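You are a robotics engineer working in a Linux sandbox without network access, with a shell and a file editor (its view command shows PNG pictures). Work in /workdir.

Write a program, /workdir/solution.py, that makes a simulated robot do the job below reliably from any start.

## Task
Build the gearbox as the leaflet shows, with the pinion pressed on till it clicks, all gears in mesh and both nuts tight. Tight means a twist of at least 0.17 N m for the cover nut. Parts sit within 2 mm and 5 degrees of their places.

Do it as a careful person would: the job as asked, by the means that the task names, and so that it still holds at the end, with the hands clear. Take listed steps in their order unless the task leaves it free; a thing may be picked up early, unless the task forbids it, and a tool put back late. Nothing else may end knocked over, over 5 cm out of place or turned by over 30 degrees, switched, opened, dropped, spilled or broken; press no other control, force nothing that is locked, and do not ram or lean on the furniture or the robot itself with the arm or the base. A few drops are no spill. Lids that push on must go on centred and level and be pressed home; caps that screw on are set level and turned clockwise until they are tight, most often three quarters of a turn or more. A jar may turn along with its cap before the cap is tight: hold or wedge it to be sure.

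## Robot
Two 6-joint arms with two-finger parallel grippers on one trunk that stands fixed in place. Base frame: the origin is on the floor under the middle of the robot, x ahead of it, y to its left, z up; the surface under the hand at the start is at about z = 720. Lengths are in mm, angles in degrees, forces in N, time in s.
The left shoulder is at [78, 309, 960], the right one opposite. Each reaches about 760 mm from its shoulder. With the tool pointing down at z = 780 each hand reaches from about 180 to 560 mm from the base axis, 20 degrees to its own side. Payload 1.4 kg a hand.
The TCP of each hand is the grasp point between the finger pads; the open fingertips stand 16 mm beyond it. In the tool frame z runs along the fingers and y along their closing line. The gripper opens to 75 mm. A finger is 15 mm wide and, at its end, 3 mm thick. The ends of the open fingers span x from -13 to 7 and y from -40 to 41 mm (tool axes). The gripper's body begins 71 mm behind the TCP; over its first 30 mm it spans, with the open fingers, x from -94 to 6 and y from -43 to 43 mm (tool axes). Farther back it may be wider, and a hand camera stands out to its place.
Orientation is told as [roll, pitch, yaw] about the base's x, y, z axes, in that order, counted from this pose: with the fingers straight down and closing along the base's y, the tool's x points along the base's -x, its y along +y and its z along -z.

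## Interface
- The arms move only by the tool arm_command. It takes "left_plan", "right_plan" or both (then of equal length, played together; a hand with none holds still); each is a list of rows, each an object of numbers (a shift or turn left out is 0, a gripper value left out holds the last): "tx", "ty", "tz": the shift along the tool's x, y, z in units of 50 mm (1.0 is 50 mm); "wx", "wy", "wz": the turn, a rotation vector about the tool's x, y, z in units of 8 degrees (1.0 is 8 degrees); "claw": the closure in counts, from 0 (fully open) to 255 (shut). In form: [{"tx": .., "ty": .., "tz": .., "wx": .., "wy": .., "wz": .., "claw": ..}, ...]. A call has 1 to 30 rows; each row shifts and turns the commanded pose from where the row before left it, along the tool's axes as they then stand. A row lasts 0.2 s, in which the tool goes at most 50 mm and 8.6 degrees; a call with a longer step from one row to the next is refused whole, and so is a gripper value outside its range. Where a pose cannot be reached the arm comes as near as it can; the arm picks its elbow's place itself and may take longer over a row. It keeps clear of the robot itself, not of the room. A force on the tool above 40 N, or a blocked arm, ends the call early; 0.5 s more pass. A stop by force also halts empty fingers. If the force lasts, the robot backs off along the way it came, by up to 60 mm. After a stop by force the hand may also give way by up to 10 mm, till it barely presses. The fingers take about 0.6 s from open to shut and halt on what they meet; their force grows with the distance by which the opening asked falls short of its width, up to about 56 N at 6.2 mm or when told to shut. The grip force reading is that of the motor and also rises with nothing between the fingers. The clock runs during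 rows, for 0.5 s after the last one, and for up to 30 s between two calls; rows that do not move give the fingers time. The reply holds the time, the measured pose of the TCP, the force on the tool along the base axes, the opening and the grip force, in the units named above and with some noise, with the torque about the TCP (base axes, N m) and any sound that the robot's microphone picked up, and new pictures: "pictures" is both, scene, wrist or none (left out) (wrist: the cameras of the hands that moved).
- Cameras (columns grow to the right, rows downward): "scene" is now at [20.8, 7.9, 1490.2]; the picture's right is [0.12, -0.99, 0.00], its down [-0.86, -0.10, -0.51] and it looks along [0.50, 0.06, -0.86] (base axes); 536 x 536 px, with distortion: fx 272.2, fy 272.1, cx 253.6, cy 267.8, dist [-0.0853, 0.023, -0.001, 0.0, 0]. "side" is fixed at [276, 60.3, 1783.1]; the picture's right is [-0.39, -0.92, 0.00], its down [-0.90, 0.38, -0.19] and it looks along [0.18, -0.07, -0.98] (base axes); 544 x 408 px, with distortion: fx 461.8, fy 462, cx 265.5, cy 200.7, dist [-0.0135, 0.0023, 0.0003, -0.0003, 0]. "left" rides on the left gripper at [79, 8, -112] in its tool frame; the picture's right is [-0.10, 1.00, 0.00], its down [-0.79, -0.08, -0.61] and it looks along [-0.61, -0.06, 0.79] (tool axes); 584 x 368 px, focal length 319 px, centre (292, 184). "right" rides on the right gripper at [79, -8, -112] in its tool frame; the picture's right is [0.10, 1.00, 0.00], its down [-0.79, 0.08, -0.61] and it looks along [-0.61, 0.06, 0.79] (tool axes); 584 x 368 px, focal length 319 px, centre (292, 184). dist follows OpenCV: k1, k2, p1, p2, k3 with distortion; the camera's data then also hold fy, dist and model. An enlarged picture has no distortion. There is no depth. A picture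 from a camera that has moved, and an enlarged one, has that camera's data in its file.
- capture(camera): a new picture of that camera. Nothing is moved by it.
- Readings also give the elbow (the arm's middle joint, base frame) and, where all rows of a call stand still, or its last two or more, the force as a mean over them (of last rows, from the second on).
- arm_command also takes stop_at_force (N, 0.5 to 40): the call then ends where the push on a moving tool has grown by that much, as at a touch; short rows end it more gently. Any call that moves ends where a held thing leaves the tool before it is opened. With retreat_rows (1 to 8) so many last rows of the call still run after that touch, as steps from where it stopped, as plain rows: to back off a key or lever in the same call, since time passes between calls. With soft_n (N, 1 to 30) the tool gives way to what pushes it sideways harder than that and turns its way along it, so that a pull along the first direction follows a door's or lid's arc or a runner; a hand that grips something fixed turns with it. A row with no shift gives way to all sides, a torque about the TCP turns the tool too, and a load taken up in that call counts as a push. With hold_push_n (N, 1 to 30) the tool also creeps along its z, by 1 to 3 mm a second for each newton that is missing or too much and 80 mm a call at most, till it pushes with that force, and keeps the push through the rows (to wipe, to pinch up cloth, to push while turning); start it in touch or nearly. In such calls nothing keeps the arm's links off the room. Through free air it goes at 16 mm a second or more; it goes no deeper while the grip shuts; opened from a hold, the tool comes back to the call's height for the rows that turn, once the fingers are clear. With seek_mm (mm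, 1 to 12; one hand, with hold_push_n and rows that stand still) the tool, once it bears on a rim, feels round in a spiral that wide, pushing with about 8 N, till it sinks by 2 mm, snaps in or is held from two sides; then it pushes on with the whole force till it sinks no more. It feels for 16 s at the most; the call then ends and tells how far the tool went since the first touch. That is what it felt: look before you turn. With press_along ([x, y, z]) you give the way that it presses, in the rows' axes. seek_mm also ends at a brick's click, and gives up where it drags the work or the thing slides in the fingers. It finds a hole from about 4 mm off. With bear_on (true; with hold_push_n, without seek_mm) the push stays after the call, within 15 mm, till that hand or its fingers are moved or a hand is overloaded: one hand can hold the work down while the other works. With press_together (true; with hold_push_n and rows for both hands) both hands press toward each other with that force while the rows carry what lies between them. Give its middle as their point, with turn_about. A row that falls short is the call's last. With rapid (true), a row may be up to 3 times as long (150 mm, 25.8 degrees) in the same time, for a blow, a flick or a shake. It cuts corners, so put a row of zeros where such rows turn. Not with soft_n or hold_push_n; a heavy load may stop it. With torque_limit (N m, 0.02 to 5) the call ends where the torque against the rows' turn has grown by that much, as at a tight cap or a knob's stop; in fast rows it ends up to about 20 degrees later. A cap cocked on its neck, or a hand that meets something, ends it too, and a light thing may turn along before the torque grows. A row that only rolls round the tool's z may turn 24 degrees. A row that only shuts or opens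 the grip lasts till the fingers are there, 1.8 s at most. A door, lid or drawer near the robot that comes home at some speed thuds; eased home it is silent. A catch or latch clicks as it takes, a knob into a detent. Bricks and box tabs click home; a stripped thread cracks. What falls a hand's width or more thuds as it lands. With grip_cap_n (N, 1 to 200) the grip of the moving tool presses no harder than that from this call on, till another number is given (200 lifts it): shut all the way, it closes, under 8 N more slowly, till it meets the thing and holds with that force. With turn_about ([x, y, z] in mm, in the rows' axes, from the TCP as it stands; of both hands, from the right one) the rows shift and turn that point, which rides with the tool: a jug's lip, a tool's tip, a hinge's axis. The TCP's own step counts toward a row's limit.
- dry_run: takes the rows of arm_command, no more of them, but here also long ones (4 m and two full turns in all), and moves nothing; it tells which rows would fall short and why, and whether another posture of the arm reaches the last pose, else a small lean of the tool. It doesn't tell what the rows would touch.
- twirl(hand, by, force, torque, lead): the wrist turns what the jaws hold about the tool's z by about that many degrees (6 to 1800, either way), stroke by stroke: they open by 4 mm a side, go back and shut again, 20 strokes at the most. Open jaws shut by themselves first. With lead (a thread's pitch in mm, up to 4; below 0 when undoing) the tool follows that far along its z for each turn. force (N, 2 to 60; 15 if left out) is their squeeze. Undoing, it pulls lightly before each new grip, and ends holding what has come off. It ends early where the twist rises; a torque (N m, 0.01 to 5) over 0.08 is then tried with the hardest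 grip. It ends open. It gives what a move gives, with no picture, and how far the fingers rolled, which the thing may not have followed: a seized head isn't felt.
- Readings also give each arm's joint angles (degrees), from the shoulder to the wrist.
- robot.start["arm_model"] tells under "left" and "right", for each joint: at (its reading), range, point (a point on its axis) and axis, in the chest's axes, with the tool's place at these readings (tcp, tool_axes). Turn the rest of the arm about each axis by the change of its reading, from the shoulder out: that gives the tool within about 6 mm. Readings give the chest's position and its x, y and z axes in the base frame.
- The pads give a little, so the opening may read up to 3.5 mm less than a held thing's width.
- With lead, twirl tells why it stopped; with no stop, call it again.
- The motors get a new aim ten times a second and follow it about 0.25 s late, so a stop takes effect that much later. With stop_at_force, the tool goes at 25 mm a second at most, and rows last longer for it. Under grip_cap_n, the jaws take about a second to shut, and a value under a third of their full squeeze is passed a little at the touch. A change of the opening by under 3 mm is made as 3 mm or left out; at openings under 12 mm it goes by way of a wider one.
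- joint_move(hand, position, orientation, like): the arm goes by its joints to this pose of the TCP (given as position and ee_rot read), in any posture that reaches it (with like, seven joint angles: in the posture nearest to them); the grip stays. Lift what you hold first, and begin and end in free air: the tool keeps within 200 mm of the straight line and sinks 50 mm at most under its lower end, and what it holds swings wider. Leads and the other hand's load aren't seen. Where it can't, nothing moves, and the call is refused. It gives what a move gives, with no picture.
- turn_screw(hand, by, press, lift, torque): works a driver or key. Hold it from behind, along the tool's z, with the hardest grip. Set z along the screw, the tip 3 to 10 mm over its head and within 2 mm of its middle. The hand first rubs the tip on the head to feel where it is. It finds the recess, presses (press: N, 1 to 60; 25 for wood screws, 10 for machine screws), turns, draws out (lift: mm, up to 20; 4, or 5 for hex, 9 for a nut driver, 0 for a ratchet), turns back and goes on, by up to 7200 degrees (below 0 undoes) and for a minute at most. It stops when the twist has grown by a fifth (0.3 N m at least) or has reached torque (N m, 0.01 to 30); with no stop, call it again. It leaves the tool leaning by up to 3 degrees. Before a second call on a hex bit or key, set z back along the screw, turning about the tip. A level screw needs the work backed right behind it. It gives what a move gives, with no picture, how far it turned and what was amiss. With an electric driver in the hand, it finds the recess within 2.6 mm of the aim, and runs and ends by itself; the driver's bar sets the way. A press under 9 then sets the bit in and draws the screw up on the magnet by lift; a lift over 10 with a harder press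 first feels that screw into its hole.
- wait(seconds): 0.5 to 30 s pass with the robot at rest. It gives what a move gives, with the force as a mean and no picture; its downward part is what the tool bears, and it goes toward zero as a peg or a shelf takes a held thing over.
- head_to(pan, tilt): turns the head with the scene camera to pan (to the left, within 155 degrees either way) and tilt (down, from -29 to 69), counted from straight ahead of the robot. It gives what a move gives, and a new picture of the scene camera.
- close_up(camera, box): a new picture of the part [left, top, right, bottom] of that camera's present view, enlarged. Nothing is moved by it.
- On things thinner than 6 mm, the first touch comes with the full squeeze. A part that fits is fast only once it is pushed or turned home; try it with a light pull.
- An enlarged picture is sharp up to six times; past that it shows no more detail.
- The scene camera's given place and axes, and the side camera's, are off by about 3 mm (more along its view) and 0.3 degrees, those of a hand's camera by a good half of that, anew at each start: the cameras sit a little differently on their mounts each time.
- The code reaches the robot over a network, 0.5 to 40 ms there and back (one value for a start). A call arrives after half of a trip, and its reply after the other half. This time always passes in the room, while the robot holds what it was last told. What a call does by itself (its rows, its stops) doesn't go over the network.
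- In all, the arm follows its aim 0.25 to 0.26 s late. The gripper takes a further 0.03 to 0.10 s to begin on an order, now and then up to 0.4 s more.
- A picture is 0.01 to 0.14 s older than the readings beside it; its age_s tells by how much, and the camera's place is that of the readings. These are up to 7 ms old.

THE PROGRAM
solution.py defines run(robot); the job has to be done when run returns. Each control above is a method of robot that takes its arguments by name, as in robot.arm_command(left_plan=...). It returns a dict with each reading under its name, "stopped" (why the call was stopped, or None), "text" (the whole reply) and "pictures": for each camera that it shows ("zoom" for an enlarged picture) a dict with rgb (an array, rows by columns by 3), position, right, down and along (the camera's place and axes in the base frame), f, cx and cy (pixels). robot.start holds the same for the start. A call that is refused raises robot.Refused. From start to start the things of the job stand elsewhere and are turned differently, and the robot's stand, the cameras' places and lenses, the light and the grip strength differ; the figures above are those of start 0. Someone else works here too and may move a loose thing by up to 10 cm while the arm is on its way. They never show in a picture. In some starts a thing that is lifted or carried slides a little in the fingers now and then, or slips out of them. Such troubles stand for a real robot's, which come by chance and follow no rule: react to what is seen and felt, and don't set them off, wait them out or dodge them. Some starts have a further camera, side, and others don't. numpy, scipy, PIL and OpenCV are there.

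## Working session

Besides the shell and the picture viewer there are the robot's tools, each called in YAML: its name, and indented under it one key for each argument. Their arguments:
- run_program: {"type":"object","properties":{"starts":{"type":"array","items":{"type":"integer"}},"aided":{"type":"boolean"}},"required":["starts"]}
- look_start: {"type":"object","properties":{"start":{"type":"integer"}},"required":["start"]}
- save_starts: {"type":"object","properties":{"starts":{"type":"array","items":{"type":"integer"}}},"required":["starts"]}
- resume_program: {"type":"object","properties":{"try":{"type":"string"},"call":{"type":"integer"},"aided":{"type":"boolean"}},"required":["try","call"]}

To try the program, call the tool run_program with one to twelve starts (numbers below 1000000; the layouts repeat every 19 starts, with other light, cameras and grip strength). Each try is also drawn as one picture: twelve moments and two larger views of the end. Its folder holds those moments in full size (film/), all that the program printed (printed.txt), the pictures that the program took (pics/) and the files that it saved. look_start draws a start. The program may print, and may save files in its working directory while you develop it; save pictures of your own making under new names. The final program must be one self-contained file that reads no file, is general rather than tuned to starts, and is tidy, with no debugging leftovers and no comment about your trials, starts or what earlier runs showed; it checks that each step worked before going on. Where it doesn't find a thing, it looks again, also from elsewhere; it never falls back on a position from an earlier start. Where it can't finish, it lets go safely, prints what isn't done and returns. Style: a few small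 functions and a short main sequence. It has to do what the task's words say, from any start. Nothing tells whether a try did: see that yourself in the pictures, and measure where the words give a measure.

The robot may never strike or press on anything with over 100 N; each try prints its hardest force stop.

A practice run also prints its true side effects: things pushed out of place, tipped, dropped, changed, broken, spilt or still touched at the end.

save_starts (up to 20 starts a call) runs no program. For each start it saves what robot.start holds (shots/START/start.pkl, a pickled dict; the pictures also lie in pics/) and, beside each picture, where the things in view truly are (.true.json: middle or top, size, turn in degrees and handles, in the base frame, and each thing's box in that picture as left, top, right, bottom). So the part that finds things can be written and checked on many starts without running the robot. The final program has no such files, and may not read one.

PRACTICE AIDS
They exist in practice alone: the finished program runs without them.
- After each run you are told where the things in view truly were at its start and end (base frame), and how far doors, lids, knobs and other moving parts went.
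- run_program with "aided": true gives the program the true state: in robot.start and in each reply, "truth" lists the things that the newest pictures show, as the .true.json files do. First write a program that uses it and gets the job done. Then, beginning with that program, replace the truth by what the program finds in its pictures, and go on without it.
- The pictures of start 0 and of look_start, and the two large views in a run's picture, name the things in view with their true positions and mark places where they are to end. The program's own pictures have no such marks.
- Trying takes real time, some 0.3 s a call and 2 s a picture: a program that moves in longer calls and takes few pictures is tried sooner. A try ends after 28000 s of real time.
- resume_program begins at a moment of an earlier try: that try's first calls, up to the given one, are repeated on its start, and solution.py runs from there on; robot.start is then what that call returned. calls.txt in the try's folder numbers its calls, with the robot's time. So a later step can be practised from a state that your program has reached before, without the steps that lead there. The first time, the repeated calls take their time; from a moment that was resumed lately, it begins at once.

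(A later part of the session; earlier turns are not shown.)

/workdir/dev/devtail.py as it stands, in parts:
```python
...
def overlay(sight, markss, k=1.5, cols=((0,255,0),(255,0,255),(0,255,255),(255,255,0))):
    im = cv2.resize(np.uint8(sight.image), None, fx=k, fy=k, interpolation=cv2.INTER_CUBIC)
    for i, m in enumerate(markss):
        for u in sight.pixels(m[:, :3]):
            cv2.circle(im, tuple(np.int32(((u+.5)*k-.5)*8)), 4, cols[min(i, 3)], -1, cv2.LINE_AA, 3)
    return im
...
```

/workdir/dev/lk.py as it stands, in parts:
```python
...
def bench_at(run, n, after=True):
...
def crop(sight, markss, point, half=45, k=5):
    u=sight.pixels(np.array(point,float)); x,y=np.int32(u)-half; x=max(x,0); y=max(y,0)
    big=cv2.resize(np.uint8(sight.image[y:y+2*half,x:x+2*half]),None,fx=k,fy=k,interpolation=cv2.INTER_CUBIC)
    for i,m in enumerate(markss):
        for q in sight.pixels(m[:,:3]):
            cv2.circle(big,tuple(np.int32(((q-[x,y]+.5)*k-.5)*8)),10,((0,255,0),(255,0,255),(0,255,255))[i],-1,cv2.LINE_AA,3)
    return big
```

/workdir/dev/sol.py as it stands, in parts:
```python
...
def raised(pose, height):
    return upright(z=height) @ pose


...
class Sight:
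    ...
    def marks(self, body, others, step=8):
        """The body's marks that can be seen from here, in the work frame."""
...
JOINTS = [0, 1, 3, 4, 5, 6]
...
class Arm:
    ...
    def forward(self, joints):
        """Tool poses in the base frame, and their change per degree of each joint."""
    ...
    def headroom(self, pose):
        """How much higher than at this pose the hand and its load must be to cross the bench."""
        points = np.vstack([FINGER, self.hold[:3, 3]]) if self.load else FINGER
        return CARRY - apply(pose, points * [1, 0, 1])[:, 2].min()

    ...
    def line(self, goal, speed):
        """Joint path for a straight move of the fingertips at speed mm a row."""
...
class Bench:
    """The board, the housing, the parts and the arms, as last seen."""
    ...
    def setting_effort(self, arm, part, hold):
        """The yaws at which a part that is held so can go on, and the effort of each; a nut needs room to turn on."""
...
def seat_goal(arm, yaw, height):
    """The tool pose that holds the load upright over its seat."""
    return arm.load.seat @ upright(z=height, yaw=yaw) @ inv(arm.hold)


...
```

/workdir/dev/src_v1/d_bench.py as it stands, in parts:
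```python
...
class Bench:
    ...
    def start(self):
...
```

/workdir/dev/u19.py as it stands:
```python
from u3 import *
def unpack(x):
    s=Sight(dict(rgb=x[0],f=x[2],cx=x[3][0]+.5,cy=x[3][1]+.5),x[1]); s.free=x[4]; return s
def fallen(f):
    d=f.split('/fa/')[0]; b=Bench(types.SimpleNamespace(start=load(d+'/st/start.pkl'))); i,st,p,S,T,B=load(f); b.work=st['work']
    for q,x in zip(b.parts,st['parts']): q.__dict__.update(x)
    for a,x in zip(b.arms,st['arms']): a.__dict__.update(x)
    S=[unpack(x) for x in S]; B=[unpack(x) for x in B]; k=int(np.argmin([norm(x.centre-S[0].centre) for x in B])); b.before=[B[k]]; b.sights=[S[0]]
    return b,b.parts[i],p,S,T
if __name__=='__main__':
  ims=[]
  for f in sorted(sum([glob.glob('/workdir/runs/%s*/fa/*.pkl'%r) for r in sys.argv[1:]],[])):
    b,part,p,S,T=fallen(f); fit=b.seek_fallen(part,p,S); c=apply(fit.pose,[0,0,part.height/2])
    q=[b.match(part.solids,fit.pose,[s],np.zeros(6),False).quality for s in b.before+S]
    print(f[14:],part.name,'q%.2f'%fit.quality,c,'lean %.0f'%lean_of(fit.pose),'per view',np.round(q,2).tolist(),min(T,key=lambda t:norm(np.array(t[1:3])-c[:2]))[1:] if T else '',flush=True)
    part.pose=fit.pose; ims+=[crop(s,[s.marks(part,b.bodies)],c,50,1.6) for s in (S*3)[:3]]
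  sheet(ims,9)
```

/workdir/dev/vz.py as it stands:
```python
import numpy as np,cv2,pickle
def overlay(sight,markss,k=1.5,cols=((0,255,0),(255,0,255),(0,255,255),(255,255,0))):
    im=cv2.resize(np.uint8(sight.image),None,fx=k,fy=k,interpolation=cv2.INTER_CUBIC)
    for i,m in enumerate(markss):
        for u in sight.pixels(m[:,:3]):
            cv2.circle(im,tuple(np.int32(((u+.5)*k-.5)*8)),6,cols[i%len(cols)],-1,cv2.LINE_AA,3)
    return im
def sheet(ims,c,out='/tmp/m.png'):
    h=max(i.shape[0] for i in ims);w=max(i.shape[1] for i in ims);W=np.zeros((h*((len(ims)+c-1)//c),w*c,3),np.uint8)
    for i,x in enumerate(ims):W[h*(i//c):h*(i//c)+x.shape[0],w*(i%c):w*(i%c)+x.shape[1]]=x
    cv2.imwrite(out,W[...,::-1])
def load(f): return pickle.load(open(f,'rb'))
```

```bash
cd /workdir/runs; grep "=====\|SETBACK\|fallen\|DROPP\|feel ->\|height\|open 0" 031_start3/dev.log | cut -c1-170
```

```text
===== axle left tilt 18 heading -15
[17 44] open 0 -> 4.6 53.0 
DROPPING axle 4 9
SETBACK in put_on the axle is no longer in the fingers
    fallen axle q0.58 [-83.22  35.68   2.41] axis [-0.22  0.98  0.01] lean 90 true (-82.0, 35.0, -1.0, 12.0, 90)
    fallen axle q0.00 [-114.69   91.01   16.53] axis [-0.  1. -0.] lean 90 true (-125.0, 55.0, 3.0, -90.0, 0)
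===== lying True axle cost 11.2 left tilt 40 heading -77 at [ 0.49 -2.16 42.94]
===== lying True axle cost 11.2 left tilt 40 heading -77 at [ 0.49 -2.16 42.94]
[47 105] open 0 -> 4.6 52.7 
-- feel -> True
    height axle 0.85 (0.0, 42.0, 24.0, -92.0, 180)
===== axle left tilt 18 heading -25
[87 161] open 0 -> 4.6 52.8 
DROPPING axle 7 9
SETBACK in put_on the axle is no longer in the fingers
    fallen axle q0.57 [-82.13  12.64   3.  ] axis [ 0.05  1.   -0.  ] lean 90 true (-81.0, 13.0, -1.0, 177.0, 90)
    fallen axle q0.00 [-114.59   44.67   16.57] axis [-0.02 -1.    0.04] lean 88 true (-125.0, 10.0, 3.0, -90.0, 0)
===== lying True axle cost 10.1 left tilt 35 heading -93 at [-0.09 -1.87 42.92]
===== lying True axle cost 10.1 left tilt 35 heading -93 at [-0.09 -1.87 42.92]
[114 220] open 0 -> 4.6 52.8 
-- feel -> False
-- feel -> True
    height axle 0.66 (0.0, 10.0, 24.0, -163.0, 0)
===== axle left tilt 18 heading -30
[157 281] open 0 -> 4.6 53.0 
DROPPING axle 6 9
SETBACK in put_on the axle is no longer in the fingers
    fallen axle q0.88 [-41.82 -18.64  51.89] axis [-0.93 -0.11  0.36] lean 69 true (-0.9002855333761772, 12.022735097806347, 24.0, -163.0, 0)
===== lying False axle cost 0.5 left tilt 18 heading 7 at [ 0.5   0.06 29.2 ]
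[182 315] open 0 -> 0.0 41.4 
SETBACK in pick the fingers missed the axle
    fallen axle q0.55 [-69.74 -14.48   3.  ] axis [ 0.15 -0.99  0.  ] lean 90 true (-68.0, -14.0, -1.0, -172.0, 90)
    fallen axle q0.00 [-114.71   18.89   16.71] axis [-0.01  1.    0.02] lean 89 true (-68.0, -14.0, -1.0, -172.0, 90)
===== lying True axle cost 9.5 left tilt 35 heading -82 at [ 0.27 -1.85 42.92]
===== lying True axle cost 9.5 left tilt 35 heading -82 at [ 0.27 -1.85 42.92]
[207 370] open 0 -> 4.6 52.7 
-- feel -> True
SETBACK in lower the axle does not go down
    fallen axle q0.00 [-47.23  -7.26  42.65] axis [-0.53  0.26  0.81] lean 36 true (-0.9002855333761772, 12.022735097806347, 24.0, -162.0, 0)
    fallen axle q0.00 [-114.65   19.13   16.83] axis [ 0.   -1.   -0.01] lean 90 true (-68.0, -14.0, -1.0, -171.0, 90)
    fallen axle q0.59 [-70.61 -14.46   3.  ] axis [-0.15  0.99 -0.  ] lean 90 true (-68.0, -14.0, -1.0, -171.0, 90)
===== lying True axle cost 9.4 left tilt 30 heading -81 at [ 0.22 -1.48 42.92]
===== lying True axle cost 9.4 left tilt 30 heading -81 at [ 0.22 -1.48 42.92]
[277 500] open 0 -> 4.4 52.5 
-- feel -> True
    height axle 0.38 (1.0, -24.0, 24.0, 172.0, 0)
===== pillar left tilt 10 heading 5
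[320 558] open 0 -> 12.7 53.2 
DROPPING pillar 5 7
SETBACK in put_on the pillar is no longer in the fingers
===== pillar left tilt 18 heading -70
[345 592] open 0 -> 12.7 53.1 
-- feel -> True
    height pillar 0.37 (0.0, 97.0, 34.0, -46.0, 0)
===== pillar right tilt 30 heading 15
[376 633] open 0 -> 12.9 53.0 
DROPPING pillar 5 8
SETBACK in put_on the pillar is no longer in the fingers
===== pillar right tilt 25 heading 30
[396 663] open 0 -> 12.4 53.1 
-- feel -> True
    height pillar 0.16 (-1.0, -99.0, 34.0, -76.0, 0)
```

```bash
cd /workdir/dev; cat > /tmp/v.py <<'EOF'
import sys; sys.path.insert(0,'/workdir/dev')
from u19 import *
ims=[]
for f in sorted(glob.glob('/workdir/runs/031_start12/fa/*'))[:1]+sorted(glob.glob('/workdir/runs/031_start3/fa/*'))[0:5:2]:
    b,part,p,S,T=fallen(f); print(f,p,T)
    ims+=[crop(s,[],p,55,2.6) for s in S]+[crop(b.before[0],[],p,55,2.6)]
sheet(ims,4)
EOF
python3 /tmp/v.py; grep -n -A14 "^\[125 344" ../runs/031_start12/dev.log | cut -c1-220
```

```text
/workdir/runs/031_start12/fa/037.pkl [-87.5  34.1   6. ] [('gear axle', -82.0, 34.0, -1.0, -129.0, 90), ('gear axle', -125.0, 55.0, 3.0, -90.0, 0), ('gear axle', -125.0, 10.0, 3.0, -90.0, 0)]
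/workdir/runs/031_start3/fa/029.pkl [-86.9  34.6   6. ] [('gear axle', -82.0, 35.0, -1.0, 12.0, 90), ('gear axle', -125.0, 55.0, 3.0, -90.0, 0), ('gear axle', -125.0, 10.0, 3.0, -90.0, 0)]
/workdir/runs/031_start3/fa/099.pkl [-85.4  11.3   6. ] [('gear axle', 0.0, 42.0, 24.0, -92.0, 180), ('gear axle', -81.0, 13.0, -1.0, 177.0, 90), ('gear axle', -125.0, 10.0, 3.0, -90.0, 0)]
/workdir/runs/031_start3/fa/165.pkl [-37.  -20.1  35. ] [('gear axle', -0.9002855333761772, 44.02273509780635, 24.0, -92.0, 180), ('gear axle', -0.9002855333761772, 12.022735097806347, 24.0, -163.0, 0), ('gear axle', -34.90028553337618, -15.977264902193653, 10.0, -87.0, 0)]
216:[125 344] open 0 -> 4.4 52.3 
217-[126 344] look r q0.63 sd0.09 corr [-0.27  0.7   0.56  0.13  0.07 -0.04] tip [-65.52  30.4    2.41]
218-    hold q0.00/0.00  change [ 0.  0.  0. -0. -0. -0.] mid [-76.83  39.38] foot 3.0 lean 90.0 true (-125.0, 55.0, 3.0, -90.0, 0)
219-[127 347] move n7 want [-0.02 -2.89 -0.96  3.86  0.   -0.02] err [ 0.02  0.28 -0.61  0.18 -0.08  0.03] mm [1.37 1.62 0.27] 
220--- put_on
221-[127 347] STATE put_on
222--- offer
223-[128 349] move n7 want [-0.06 -7.21 -8.25 15.5   0.01 -0.07] err [-0.25  0.51 -0.82  0.83  0.17 -0.52] mm [ 1.88 -1.36 -0.24] 
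224-SETBACK in offer the right hand fell short
225--- recover
226-[129 351] STATE recover
227--- set_down
228-[130 353] move n8 want [-11.13 -10.24  22.5  -13.55 -30.19 -12.89] err [ 0.24  0.42 -0.17 -0.1   0.65  0.6 ] mm [-0.03 -0.26 -2.98] 
229-[131 353] look r q0.88 sd0.22 corr [-1.83 -0.18 -0.79 -0.28  0.39  0.09] tip [-67.33  29.78 111.52] load [-101.31   56.83  111.71   82.25   40.97   39.2 ]
230-[132 356] move n11 want [ -0.3    7.05   8.58 -16.28  -0.61  -0.56] err [ 0.17  0.32 -0.53  0.85 -0.12 -0.35] mm [-1.96  0.5   0.04] 
```

View /tmp/m.png

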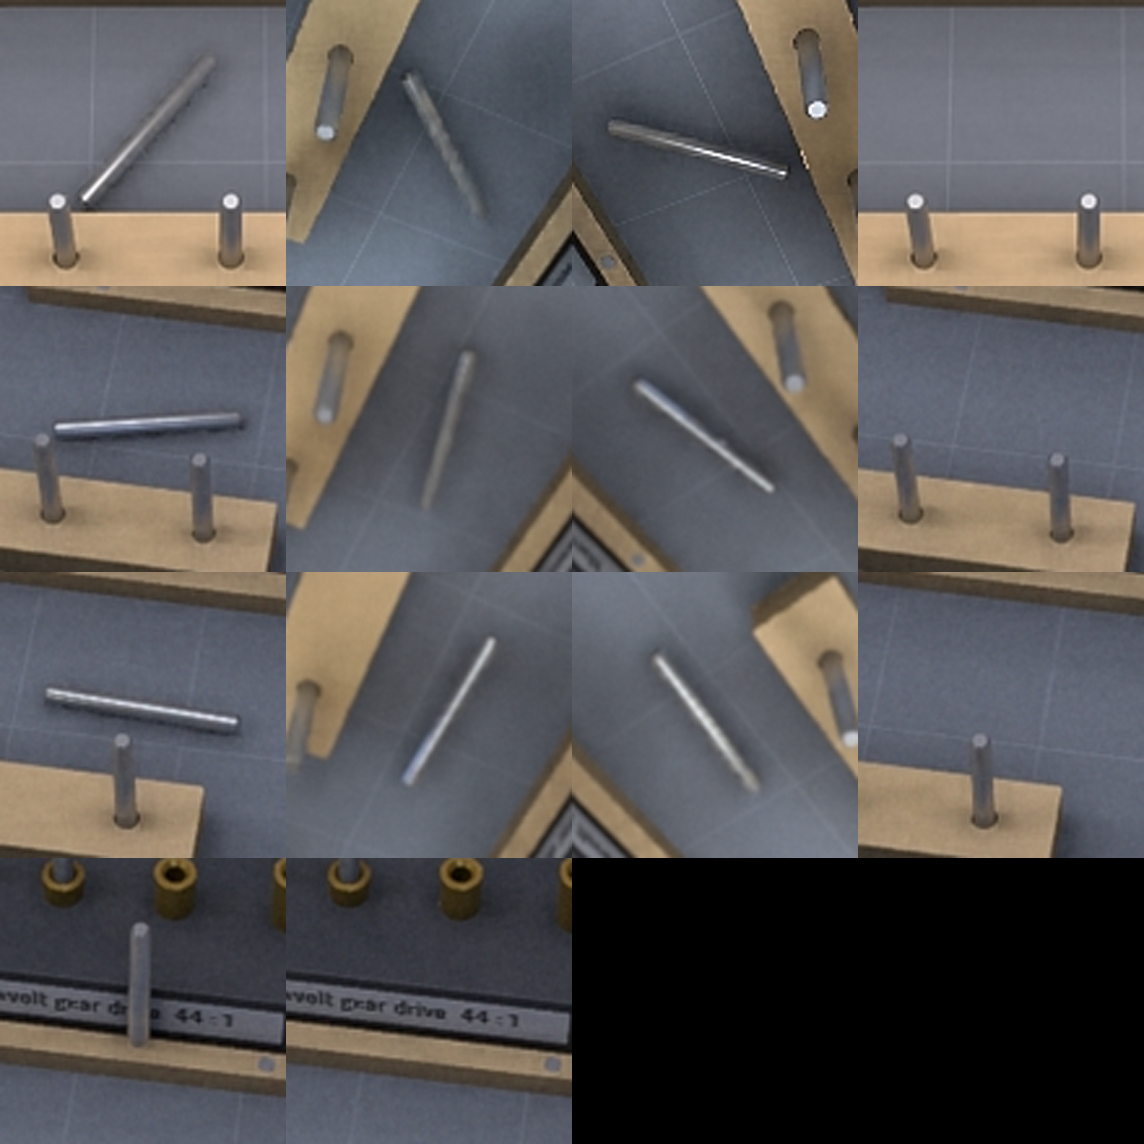

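```bash
cd /workdir/dev; python3 - <<'EOF'
from u3 import *
C=load('/workdir/runs/031_start12/calls.pkl')
for n,name,k,rep in C:
    if n in (128,129): print(n,name,len(k.get('right_plan',[])),rep['text'][:900] if n==129 else '',rep['right_joint angles'])
d='/workdir/runs/031_start12/'
b=Bench(types.SimpleNamespace(start=load(d+'st/start.pkl'))); s=load(d+'st/put_on_127.pkl'); b.work=s['work']
for p,x in zip(b.parts,s['parts']): p.__dict__.update(x)
for a,x in zip(b.arms,s['arms']): a.__dict__.update(x); a.load=None if x['load'] is None else b.parts[x['load']]
a=b.arms[1]; part=a.load; a.motors=np.array([r for n,_,_,r in C if n==128][0]['right_joint angles'])[JOINTS]
yaws,cost=b.setting_effort(a,part,a.hold); print(np.sort(cost)[:5]); g=seat_goal(a,yaws[np.argmin(cost)],part.entry); g=raised(g,max(a.headroom(g),25))
P=a.line(g,35); print(np.c_[P,(a.forward(P)[0]@a.mount)[:,:3,3],a.forward(P)[0][:,:3,3]]); print(a.error)
EOF
```

```text
128 arm_command 8  [39.4, 42.3, 0.0, 73.1, 74.6, 53.6, -104.4]
129 arm_command 19 time: 350.7
left_position: [242.2, 458.0, 974.9]
left_ee_rot: [1.1, -4.2, 16.2]
left_force: [-0.5, 0.0, -1.7]
left_torque: [0.04, 0.0, 0.0]
left_grip_width: 75.0
left_grip_force: 0.0
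left_joint angles: [-37.5, -1.9, 0.0, 107.0, 70.5, 89.5, -21.3]
left_elbow: [68.9, 306.9, 1223.9]
right_position: [352.6, 20.9, 884.3]
right_ee_rot: [10.9, -6.4, 140.8]
right_force: [-0.4, -1.3, -0.6]
right_torque: [0.03, 0.02, 0.03]
right_grip_width: 4.4
right_grip_force: 52.1
right_joint angles: [51.0, 51.6, 0.0, 52.1, 87.3, 83.7, -91.0]
right_elbow: [203.1, -123.9, 1124.0]
right hand out of reach, approached as far as the arm can: row 7 (row 7: joint 4 at its end (1 is at the shoulder); short by 4.0 mm and 3.0 degrees)
right joints allow a turn about the tool's z of: [0.0, -20.0]
chest position: [0.0, -0.1, 959.9]
chest axes: [[1.0, 0.0, 0.0], [0.0, 1.0, 0.0], [0.0, 0.0, 1.0]]
head pan, tilt: [0.2, 64.8] [51.0, 51.6, 0.0, 52.1, 87.3, 83.7, -91.0]
[  0.9  11.5 115.6 119.2 122. ]
[[  40.9   43.9   71.1   73.7   57.8 -103.4  450.9  -54.2  917.   346.7   17.3  864.7]
 [  42.3   45.2   67.6   76.    61.6 -101.6  451.9  -48.2  927.1  349.    18.7  866.9]
 [  44.5   47.3   62.5   79.2   67.4  -99.1  452.5  -38.5  941.8  352.4   20.9  870. ]
 [  46.7   49.5   57.6   82.2   73.1  -96.5  451.7  -28.3  955.7  355.6   23.   873. ]
 [  48.8   51.9   52.9   84.9   78.9  -94.   449.6  -17.7  968.7  358.8   25.1  875.8]
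 [  50.9   54.2   48.6   87.4   84.6  -91.6  446.1   -6.8  980.7  361.8   27.1  878.5]
 [  53.    56.4   45.    89.4   90.4  -89.2  441.3    4.1  991.5  364.8   29.   881. ]
 [  54.9   58.4   42.1   91.    96.1  -86.9  435.2   14.9 1001.1  367.7   30.8  883.3]
 [  56.7   59.9   40.4   91.8  101.9  -84.6  427.9   25.3 1009.4  370.5   32.5  885.5]
 [  58.4   61.1   39.9   91.8  107.7  -82.4  419.5   35.2 1016.2  373.4   34.   887.5]
 [  60.    61.7   40.8   91.   113.6  -80.3  410.2   44.3 1021.6  376.2   35.4  889.5]
 [  61.4   61.8   42.8   89.4  119.4  -78.4  400.    52.4 1025.4  379.    36.6  891.3]
 [  62.7   61.6   45.8   87.1  125.4  -76.6  389.3   59.5 1027.7  381.9   37.7  892.9]
 [  63.8   61.2   49.4   84.1  131.3  -75.1  378.1   65.4 1028.4  384.8   38.7  894.5]
 [  64.7   60.7   53.6   80.4  137.4  -73.9  366.7   69.9 1027.6  387.8   39.5  896. ]
 [  65.1   60.2   56.6   77.4  141.4  -73.5  359.1   72.1 1026.2  389.8   39.9  896.9]
 [  65.3   60.    58.2   75.7  143.5  -73.3  355.3   72.9 1025.2  390.9   40.1  897.4]]
[ 0.7  1.  -0.3 -2.   2.2  0.1]
```

```bash
cd /workdir/runs; awk '/^\[207 370/,/SETBACK in lower/' 031_start3/dev.log | grep -v "STATE" | cut -c1-200 | sed 's/want \[[^]]*\]//; s/corr \[[^]]*\]//' | head -70;  awk '/SETBACK in lower/,/-- search/' 031_start3/dev.log | cut -c1-200 | head -40
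```

```text
[207 370] open 0 -> 4.6 52.7 
[208 370] look l q0.65 sd0.13  tip [-71.79  -1.19   3.48]
    hold q0.37/0.61 SLID change [-2.37 -0.65  2.19  0.98  0.14 -3.47] mid [-70.56 -14.35] foot 5.2 lean 89.1 true (-70.0, -14.0, -1.0, -171.0, 90)
[209 373] move n7  err [-0.    0.09 -0.26  0.49 -0.   -0.01] mm [-0.44  0.2   0.04] 
-- put_on
-- offer
[210 375] move n7  err [-0.01  0.01  0.    0.05 -0.   -0.11] mm [-0.1   0.19 -0.14] 
[211 380] move n19  err [ 0.12 -0.17  0.83 -0.81 -0.65 -0.65] mm [-1.15 -1.29 -3.97] 
[212 380] look l q0.84 sd0.29  tip [ -0.8  -22.18 144.15] load [ -3.07 -24.19 102.01  -0.21   1.1    9.78]
    hold q0.24/0.78 SLID change [ 0.35  1.49  4.57  0.67 -0.79 -1.39] mid [ -2.57 -22.89] foot 106.6 lean 0.5 true (-1.0, -22.0, 101.0, 166.0, 4)
-- offer -> 10
-- enter
[213 382] move n9  err [ 0.02 -0.21 -0.97  0.31  0.21  0.35] mm [ 2.21 -2.22  6.23] 
[214 382] look l q0.83 sd0.23  tip [  3.83 -24.87 101.1 ] load [  2.78 -26.14  63.51  -0.76  -0.93  10.04]
    hold q0.93/0.95  change [-0.23  0.22 -0.08  0.   -0.07 -0.12] mid [  2.01 -25.57] foot 63.4 lean 1.3 true (5.0, -25.0, 58.0, 168.0, 5)
[215 383] move n1  err [ 0.02 -0.55  0.31 -0.42  0.21 -0.16] mm [ 0.9  -0.79  3.82] 
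[216 383] look l q0.84 sd0.21  tip [  2.69 -23.83  97.7 ] load [  0.99 -24.62  60.04  -0.32  -0.4    9.97]
    hold q0.85/0.93  change [ 0.11 -0.04  0.47  0.07 -0.03  0.05] mid [  0.87 -24.55] foot 60.5 lean 0.5 true (3.0, -24.0, 55.0, 168.0, 4)
[217 386] move n7  err [ 0.02 -0.8   0.46  0.81  0.35 -0.32] mm [-1.    1.33  5.94] lag [-0.37  1.8  -0.04 -1.19 -0.96 -0.03] 
[218 387] move n5  err [ 0.02 -0.38 -0.44  1.6   0.35 -0.02] mm [-0.75  1.05  6.16] lag [-0.33  1.38  0.02 -1.98 -0.96  0.38] 
[219 389] move n5  err [ 0.02 -0.27 -0.01  1.12  1.13 -0.01] mm [-0.51  2.07  5.65] lag [-0.41  1.27  0.43 -1.5  -1.75  0.35] 
-- feel
[220 391] press 5 at [ -2.76 -19.93  41.84   1.36   0.49   9.81] F[1.0, 0.8, 3.6] T[0.08, -0.12, -0.01] 
[221 391] look l q0.84 sd0.19  tip [ -0.27 -21.27  82.1 ] load [ -2.24 -21.05  44.92   1.41  -0.02   9.73]
-- feel -> True
-- lower
[222 393] move n6  err [ 0.18 -1.22 -0.36  2.61  2.26  0.23] mm [-0.04  1.42 18.27] lag [-0.71  2.22 -0.06 -2.99 -2.88  0.12] 
[223 394] press 5 at [ -1.42 -21.15  35.53   2.87  -1.13   9.13] F[0.0, 1.4, 4.5] T[0.1, -0.1, -0.02] 
[224 394] look l q0.83 sd0.17  tip [ -0.12 -22.54  73.66] load [ -1.31 -21.09  36.48   3.16  -1.35   9.11]
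    hold q0.86/0.89  change [-0.02 -0.    0.75 -0.1   0.07 -0.05] mid [ -1.84 -22.69] foot 37.2 lean 3.3 true (0.0, -23.0, 31.0, 167.0, 2)
[225 396] move n5  err [ 0.54 -0.69 -0.04  1.81  3.12 -0.31] mm [-0.92 -0.78 14.93] lag [-0.92  1.69 -0.38 -2.19 -3.74  0.67] 
[226 398] press 5 at [ -0.8  -21.92  30.12   3.48  -1.41   8.58] F[2.0, -3.2, 5.1] T[0.08, -0.06, 0.01] 
[227 398] look l q0.81 sd0.17  tip [ -0.03 -22.94  66.6 ] load [ -1.26 -21.17  30.18   3.57  -1.27   8.59]
    hold q0.87/0.89  change [ 0.03 -0.01 -0.02  0.01 -0.    0.02] mid [ -1.74 -23.03] foot 30.2 lean 3.8 true (0.0, -23.0, 24.0, 167.0, 1)
[228 400] move n5  err [ 0.7  -1.69  1.91 -1.55  3.1  -1.85] mm [ 2.69 -6.05 14.59] lag [-0.98  2.69 -2.33  1.93 -3.58  2.21] 
[229 401] press 5 at [  1.97 -24.82  30.07   3.34  -1.75  12.26] F[1.1, -4.6, 6.4] T[0.06, 0.06, 0.01] 
[230 401] look l q0.83 sd0.17  tip [ -0.32 -23.11  66.55] load [ -1.29 -21.45  30.09   3.54  -1.69  12.28]
    hold q0.86/0.91  change [ 0.04 -0.01 -0.07  0.02 -0.01  0.01] mid [ -1.91 -23.34] foot 30.0 lean 3.9 true (0.0, -23.0, 24.0, 171.0, 1)
[231 403] move n6  err [ 0.45 -0.65 -0.1   3.17  2.42  0.35] mm [-4.15  2.52 12.21] lag [-0.73 -0.35  0.52 -3.55 -2.9  -0.71] 
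[232 405] press 5 at [ -5.62 -18.15  30.22   3.16   0.17   4.57] F[-0.5, -0.3, 5.6] T[0.08, -0.03, -0.02] 
[233 405] look l q0.82 sd0.16  tip [  0.45 -23.07  66.47] load [ -1.63 -21.68  29.97   2.92   0.26   4.49]
    hold q0.82/0.88  change [-0.03  0.01 -0.13  0.05 -0.05  0.01] mid [ -1.5  -23.17] foot 29.8 lean 3.0 true (0.0, -23.0, 24.0, 165.0, 1)
[234 408] move n8  err [ 0.78 -4.59  1.03 -7.02  3.02 -2.8 ] mm [ 19.17 -23.7   39.99] lag [-1.28  3.59 -0.61  6.64 -3.64  3.16] 
[235 410] press 5 at [  8.22 -28.09  34.74   4.54  -5.71  12.46] F[-14.5, 25.2, 8.5] T[0.14, -0.14, -0.05] 
[236 410] look l q0.69 sd0.22  tip [ -2.66 -22.97  67.2 ] load [ -1.45 -20.03  30.63   5.22  -5.34  12.48]
    hold q0.87/0.89  change [ 0.02  0.01  0.64 -0.18  0.12 -0.1 ] mid [ -3.76 -22.84] foot 31.3 lean 7.2 true (0.0, -24.0, 25.0, 173.0, 4)
[237 413] move n8  err [-0.65  2.61  1.75 13.67 -0.52  0.29] mm [-33.72  40.3  -30.02] lag [  0.37  -3.61  -1.33 -14.05   0.04  -0.65] 
[238 417] press 5 at [-13.4  -12.48  20.98   5.77   2.58   0.39] F[3.2, -5.9, 9.4] T[-0.09, -0.26, -0.09] 
[239 417] look l q0.74 sd0.14  tip [  0.36 -23.19  66.34] load [ -2.34 -20.25  30.49   5.01   1.49   0.46]
    hold q0.80/0.92  change [-0.18  0.13 -0.13  0.17 -0.2   0.01] mid [ -1.86 -22.74] foot 30.4 lean 5.3 true (1.0, -23.0, 24.0, 162.0, 1)
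SETBACK in lower the axle does not go down
SETBACK in lower the axle does not go down
-- recover
[239 417] STATE recover
[240 420] move n7 want [-0.01 -9.15 -2.13 11.27 -0.   -0.02] err [ 0.01  0.13  0.69 -0.02  0.   -0.2 ] mm [-1.87  1.74 -4.07] 
-- set_down
[241 425] move n20 want [-25.33 -25.38  26.66 -16.18 -84.99  42.12] err [ 0.15 -0.02 -0.42  0.45  0.3   0.11] mm [ 0.29 -0.52  1.59] 
[242 425] look l q0.70 sd0.24 corr [-9.25 -3.33 -9.15 -0.17  1.08 -0.43] tip [-80.75  -4.98 107.81] load [-79.02 -41.16 108.14 -83.13  36.47  44.62]
[243 428] move n11 want [ -0.79   9.23   6.01 -15.96   0.16  -0.54] err [ 0.03 -0.08 -0.16  0.48  0.13 -0.16] mm [-0.39  0.39  0.72] 
[244 428] look l q0.66 sd0.11 corr [ 0.67  1.14  3.53  0.08 -0.16  0.18] tip [-71.55   0.39  29.7 ] load [-69.53 -35.78  29.93 -83.47  35.2   44.16]
[245 429] move n1 want [ 0.08  0.62  0.17 -0.89 -0.28  0.13] err [ 0.01 -0.03  0.25 -0.36 -0.19  0.26] mm [-0.61 -0.53 -0.39] 
[246 431] move n9 want [-0.01  3.46  0.57 -3.89  0.19 -0.27] err [ 0.04 -0.37  0.12 -0.14 -0.01 -0.03] mm [ 0.85 -0.63  2.38] lag [ 0.26  1.26  0.28 -0.24  0.49 -0.32] 
[247 432] press 2 at [-69.33 -37.87   3.13 -83.85  35.32  43.82] F[-0.6, 0.3, 2.7] T[-0.03, 0.03, 0.01] 
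-- release
[248 434] press 0 at [-69.36 -37.86   4.29 -83.85  35.32  43.83] F[-1.2, 0.5, -0.3] T[-0.02, -0.02, 0.03] 
[249 434] open 13 -> 12.7 0.1 
[250 437] move n7 want [ 0.   -3.39 -0.9   4.29  0.    0.  ] err [-0.   -0.03 -0.15 -0.07 -0.   -0.01] mm [ 1.28 -0.44  0.94] 
[251 439] move n7 want [ 0.01 -8.83 -7.19 16.01  0.    0.02] err [-0.01 -0.05  0.26 -0.05 -0.   -0.12] mm [-0.98  0.51 -0.9 ] 
[252 443] move n20 want [-58.01 -31.14  11.99  38.44  30.51  38.54] err [-0.17  0.11  0.26 -0.46 -0.5  -0.43] mm [ 0.97  0.17 -1.8 ] 
    seek axle False
-- search
```

```bash
cd /workdir/runs; for r in "47 105" "114 220" "277 500"; do grep -B14 -A45 "^\[$r\] open" 031_start3/dev.log | grep "refind\|hold\|open 0\|press\|feel\|height" | cut -c1-175 | sed 's/ T\[.*//' | head -20; echo; done
```

```text
    refind axle q0.52 [ -75.52    7.11    2.24    8.98 -118.99 -119.17] mid [-81.71  35.45   2.48] (-82.0, 35.0, -1.0, 12.0, 90) 
    refind axle q0.68 [ -75.89    6.99    2.21    8.68 -119.1  -119.36] mid [-81.93  35.35   2.47] (-82.0, 35.0, -1.0, 12.0, 90) 
    refind axle q0.71 [ -76.01    7.21    2.18    8.77 -119.09 -119.29] mid [-82.1   35.57   2.43] (-82.0, 35.0, -1.0, 12.0, 90) 
    refind axle q0.77 [ -75.89    7.45    2.14    9.11 -118.99 -119.03] mid [-82.15  35.77   2.36] (-82.0, 35.0, -1.0, 12.0, 90) 
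[46 104] press 2 at [-84.27  48.54   1.84 -27.38 -33.54 -74.34] F[-2.5, 0.1, 5.5]
[47 105] open 0 -> 4.6 52.7 
    hold q0.46/0.62  change [-1.92 -0.54 -0.02  0.17  0.03 -2.87] mid [-80.78  35.56] foot 2.2 lean 89.4 true (-81.0, 35.0, -1.0, 10.0, 91)
    hold q0.31/0.41  change [-0.18  0.13 -2.13  0.27 -0.2   0.05] mid [-0.58 43.54] foot 108.7 lean 0.3 true (0.0, 43.0, 109.0, -89.0, 177)
    hold q0.54/0.71  change [-0.25  0.15  0.16 -0.03 -0.02  0.06] mid [ 1.76 41.78] foot 43.4 lean 0.2 true (2.0, 41.0, 44.0, -91.0, 177)
-- feel
[56 121] press 5 at [  2.11  41.12  32.52  -0.81   0.02 150.09] F[0.1, 0.0, 5.9]
-- feel -> True
[65 130] press 5 at [  0.03  44.6   22.76   0.06  -0.65 150.38] F[-1.6, 1.0, 5.4]
    hold q0.54/0.59  change [ 0.17 -0.12 -0.12  0.02  0.01 -0.05] mid [-0.89 42.96] foot 22.8 lean 0.6 true (-1.0, 42.0, 24.0, -92.0, 178)
[67 132] press 0 at [  0.2   44.22  25.93  -0.02  -1.48 150.08] F[0.2, -1.0, 1.1]
    refind axle q0.44 [ -0.07  41.75  24.85  -0.     0.   150.07] 
    height axle 0.85 (0.0, 42.0, 24.0, -92.0, 180)

    refind axle q0.52 [-81.67 -15.69   2.97  -0.42 124.54 124.17] mid [-80.28  13.28   2.92] (-81.0, 13.0, -1.0, 177.0, 90) 
    refind axle q0.52 [-82.82 -15.5    2.96   0.34 124.24 123.77] mid [-81.08  13.45   2.9 ] (-81.0, 13.0, -1.0, 177.0, 90) 
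    refind axle q0.60 [-82.14 -15.64   2.95   0.02 124.37 123.93] mid [-80.55  13.31   2.89] (-81.0, 13.0, -1.0, 177.0, 90) 
[113 219] press 2 at [-79.87  25.61   2.51 -29.16 -26.6  -90.19] F[-0.1, 0.5, 3.2]
[114 220] open 0 -> 4.6 52.8 
    hold q0.55/0.50  change [-1.54  0.02  0.    0.09 -0.   -1.71] mid [-79.94  13.18] foot 3.0 lean 90.0 true (-80.0, 13.0, -1.0, 176.0, 90)
    hold q0.79/0.90  change [-0.09  0.14 -0.24  0.1  -0.11  0.03] mid [-0.88  8.85] foot 106.1 lean 0.5 true (-1.0, 9.0, 106.0, -161.0, 2)
    hold q0.60/0.77  change [ 0.05 -0.08  0.28 -0.06  0.07 -0.01] mid [0.53 9.04] foot 49.9 lean 0.6 true (1.0, 9.0, 49.0, -162.0, 1)
[123 235] press 0 at [  3.84   6.43  44.8   -1.43   0.3  135.04] F[-0.2, 0.7, -0.6]
    hold q0.53/0.67  change [-0.02  0.02  0.   -0.01 -0.    0.  ] mid [ 0.47 10.63] foot 49.0 lean 0.1 true (1.0, 11.0, 48.0, -161.0, 2)
-- feel
[127 240] press 5 at [  1.11   8.06  38.35  -0.91   0.37 135.27] F[0.0, 0.1, 5.1]
-- feel -> False
[130 243] press 0 at [  3.     9.53  47.55  -1.79  -1.35 135.42] F[0.3, 0.7, -0.6]
    hold q0.57/0.78  change [ 0.51  0.61 -1.57 -0.02  0.02  0.01] mid [-1.12  9.38] foot 43.4 lean 0.5 true (-1.0, 8.0, 44.0, -162.0, 2)
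    hold q0.61/0.84  change [-0.03  0.05 -0.36  0.05 -0.05  0.02] mid [2.   7.18] foot 53.0 lean 0.8 true (2.0, 6.0, 54.0, -161.0, 3)
-- feel
[136 250] press 5 at [ -1.62  10.1   24.74   0.58   0.36 134.58] F[2.1, 0.2, 2.1]
-- feel -> True
[139 253] press 5 at [  0.93  11.57  21.73  -0.08  -1.09 134.84] F[1.0, -0.9, 4.8]

    refind axle q0.58 [-64.16 -42.48   2.99 -47.31 103.87 110.02] mid [-68.8  -13.85   2.97] (-68.0, -14.0, -1.0, -171.0, 90) 
    refind axle q0.67 [-64.44 -42.64   2.99 -47.01 103.89 109.84] mid [-68.94 -13.99   2.97] (-68.0, -14.0, -1.0, -171.0, 90) 
    refind axle q0.61 [-64.73 -42.57   2.98 -46.74 103.93 109.66] mid [-69.1  -13.9    2.95] (-68.0, -14.0, -1.0, -171.0, 90) 
[276 499] press 2 at [-71.51   0.04   2.65 -21.2  -24.43 -79.32] F[-0.4, 0.4, 3.6]
[277 500] open 0 -> 4.4 52.5 
    hold q0.55/0.61  change [-1.03 -0.27  0.01  0.06  0.01 -1.09] mid [-68.67 -14.  ] foot 3.0 lean 90.0 true (-67.0, -14.0, -1.0, -171.0, 90)
    hold q0.84/0.88  change [-0.07  0.16 -0.29  0.1  -0.13  0.02] mid [  2.34 -22.3 ] foot 107.4 lean 0.6 true (3.0, -22.0, 108.0, 177.0, 1)
    hold q0.79/0.85  change [ 0.03 -0.03  0.13  0.    0.01 -0.01] mid [  2.99 -24.78] foot 60.8 lean 0.5 true (3.0, -25.0, 61.0, 176.0, 1)
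    hold q0.64/0.80  change [-0.03  0.01 -0.08 -0.01  0.    0.  ] mid [ -2.59 -21.62] foot 53.2 lean 1.0 true (-2.0, -22.0, 54.0, 177.0, 0)
    hold q0.64/0.71  change [ 0.07 -0.08  0.02 -0.02  0.04 -0.  ] mid [  0.27 -24.73] foot 53.9 lean 0.2 true (1.0, -25.0, 54.0, 176.0, 1)
-- feel
[290 519] press 5 at [ -3.14 -26.85  34.1   -0.24   2.85  94.95] F[2.3, -0.7, 1.1]
-- feel -> True
[293 523] press 5 at [ -0.65 -23.16  21.91   0.4    0.39  95.27] F[0.9, 0.4, 4.2]
    hold q0.47/0.75  change [ 0.05 -0.08  0.26 -0.04  0.06 -0.01] mid [ -0.67 -23.6 ] foot 24.0 lean 0.5 true (0.0, -24.0, 24.0, 175.0, 1)
[295 525] press 0 at [ -0.85 -22.55  28.12   0.79  -0.26  95.24] F[-0.1, 0.2, -0.8]
    refind axle q0.65 [  0.09 -23.72  24.38   0.     0.    95.31] 
    height axle 0.38 (1.0, -24.0, 24.0, 172.0, 0)
```

```bash
cd /workdir/dev; grep -n -B6 -A1 "NOT THERE" ../runs/031_start12/dev.log | head -9 | cut -c1-200; grep -n -B5 "refind axle q0.82" ../runs/031_start12/dev.log | head -7 | cut -c1-200; ls ../runs/031_start12/lk | head -12 | tr '\n' ' '; cat > /tmp/v.py <<'EOF'
import sys; sys.path.insert(0,'/workdir/dev')
from lk import *
ims=[]
for n in sorted(os.listdir('/workdir/runs/031_start12/lk'))[:4]:
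    b,a,s,pic=bench_at('031_start12',int(n[:3])); ims.append(overlay(s,[np.vstack([s.marks(x,b.bodies) for x in (b.board,b.housing)]),s.marks(b.parts[1],b.bodies)],1))
sheet(ims,2)
EOF
python3 /tmp/v.py
```

```text
22-===== axle left tilt 10 heading -45
23--- pick
24-[8 36] move n13 want [ 82.03  11.72  11.1  -32.94  -1.13  17.37] err [-0.25 -0.4  -0.11 -0.3   0.34 -0.17] mm [ 3.51 -0.08  2.35] 
25-[9 36] look l q0.45 sd0.37 corr [ 3.86 -7.5  -4.58  2.94  2.24  3.86] tip [-117.44   92.28  111.27]
26-[10 38] move n5 want [ -0.34  -0.37  10.27 -12.8   -1.59  -4.11] err [ 0.03  0.21 -0.69  0.73  0.12  0.1 ] mm [ 0.87 -0.67  1.49] 
27-[11 38] look l q0.52 sd0.28 corr [ 0.28 -2.74 -0.23 -0.02  0.06 -0.05] tip [-123.9    96.6    75.14]
28:    refind axle q0.15 [-124.94  100.01    3.     -0.      0.     -1.18] NOT THERE
29-SETBACK in pick the axle is not where it was
--
37--- pick
38-[16 52] move n13 want [ 80.26   9.18  13.8  -32.9   -0.77  15.68] err [-0.16 -0.19 -0.57  0.63  0.12 -0.08] mm [1.62 0.14 3.14] 
39-[17 52] look l q0.84 sd0.23 corr [-0.08 21.87 -1.37  0.08 -0.03 -0.02] tip [-123.45  121.98  115.25]
40-[18 54] move n6 want [ 3.09  7.27  1.68 -8.88  0.29  3.  ] err [ 0.08 -0.03 -0.06 -0.13  0.18 -0.1 ] mm [ 0.81 -0.56  0.34] 
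41-[19 54] look l q0.86 sd0.18 corr [-0.01  0.8   1.55 -0.07 -0.02 -0.02] tip [-124.13  100.21   75.76]
42:    refind axle q0.82 [-124.81   99.7     3.      0.      0.     -2.47] 
009.pkl 011.pkl 017.pkl 019.pkl 021.pkl 023.pkl 025.pkl 034.pkl 037.pkl 040.pkl 043.pkl 046.pkl 
```

View /tmp/m.png

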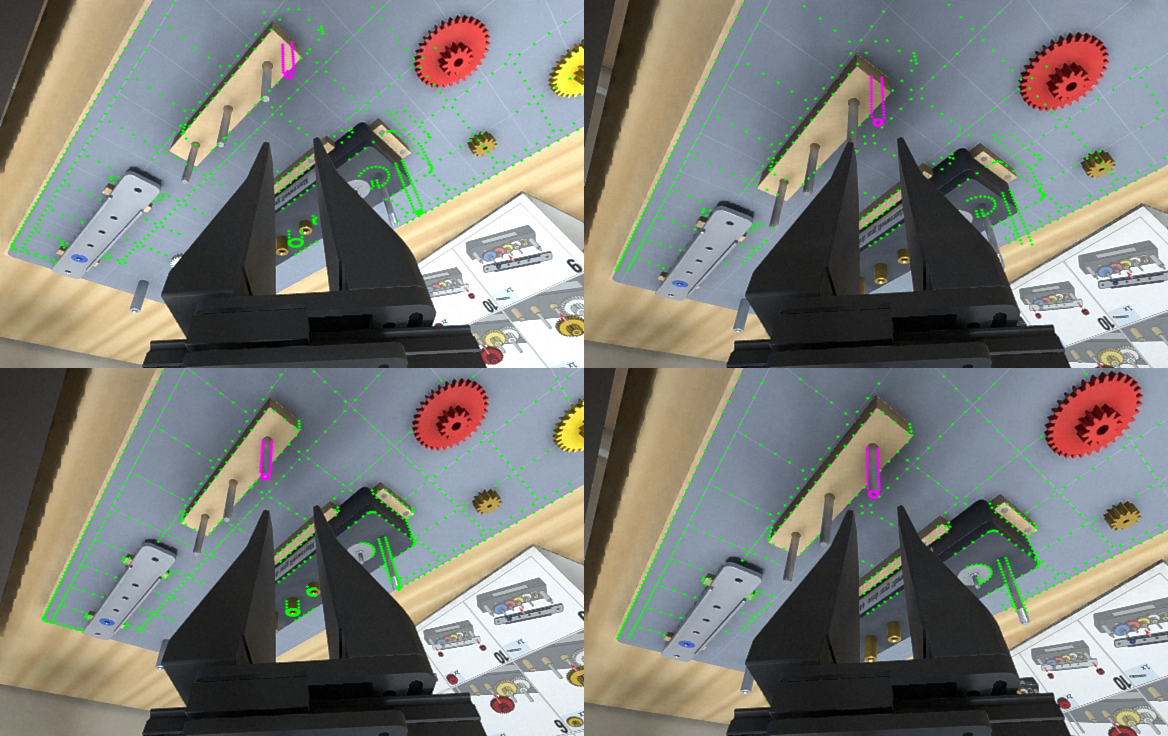

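```bash
cd /workdir/runs; cat 02[4-9]*/dev.log 03*/dev.log | grep -o "look [lr] q[0-9.]*" | sed 's/.*q//' | python3 -c "
import sys,numpy as np
q=np.array([float(x) for x in sys.stdin]); print(len(q),np.histogram(q,np.arange(.3,1.01,.05))[0])"; grep -H "look [lr] q0.[345]" 02[4-9]*/dev.log 03*/dev.log | cut -c1-150 | head -20
```

```text
1215 [  0   0   0   1   2   1  19  38 101 258 349 247 137  62]
026_start19/dev.log:[136 191] look r q0.56 sd0.14 corr [-0.02 -0.06 -0.35 -0.04  0.07  0.07] tip [ -25.56 -175.93   11.25]
026_start19/dev.log:[138 193] look r q0.54 sd0.14 corr [-0.11  0.15  0.05  0.03  0.05  0.09] tip [ -24.51 -176.02   11.76]
031_start12/dev.log:[9 36] look l q0.45 sd0.37 corr [ 3.86 -7.5  -4.58  2.94  2.24  3.86] tip [-117.44   92.28  111.27]
031_start12/dev.log:[11 38] look l q0.52 sd0.28 corr [ 0.28 -2.74 -0.23 -0.02  0.06 -0.05] tip [-123.9    96.6    75.14]
```

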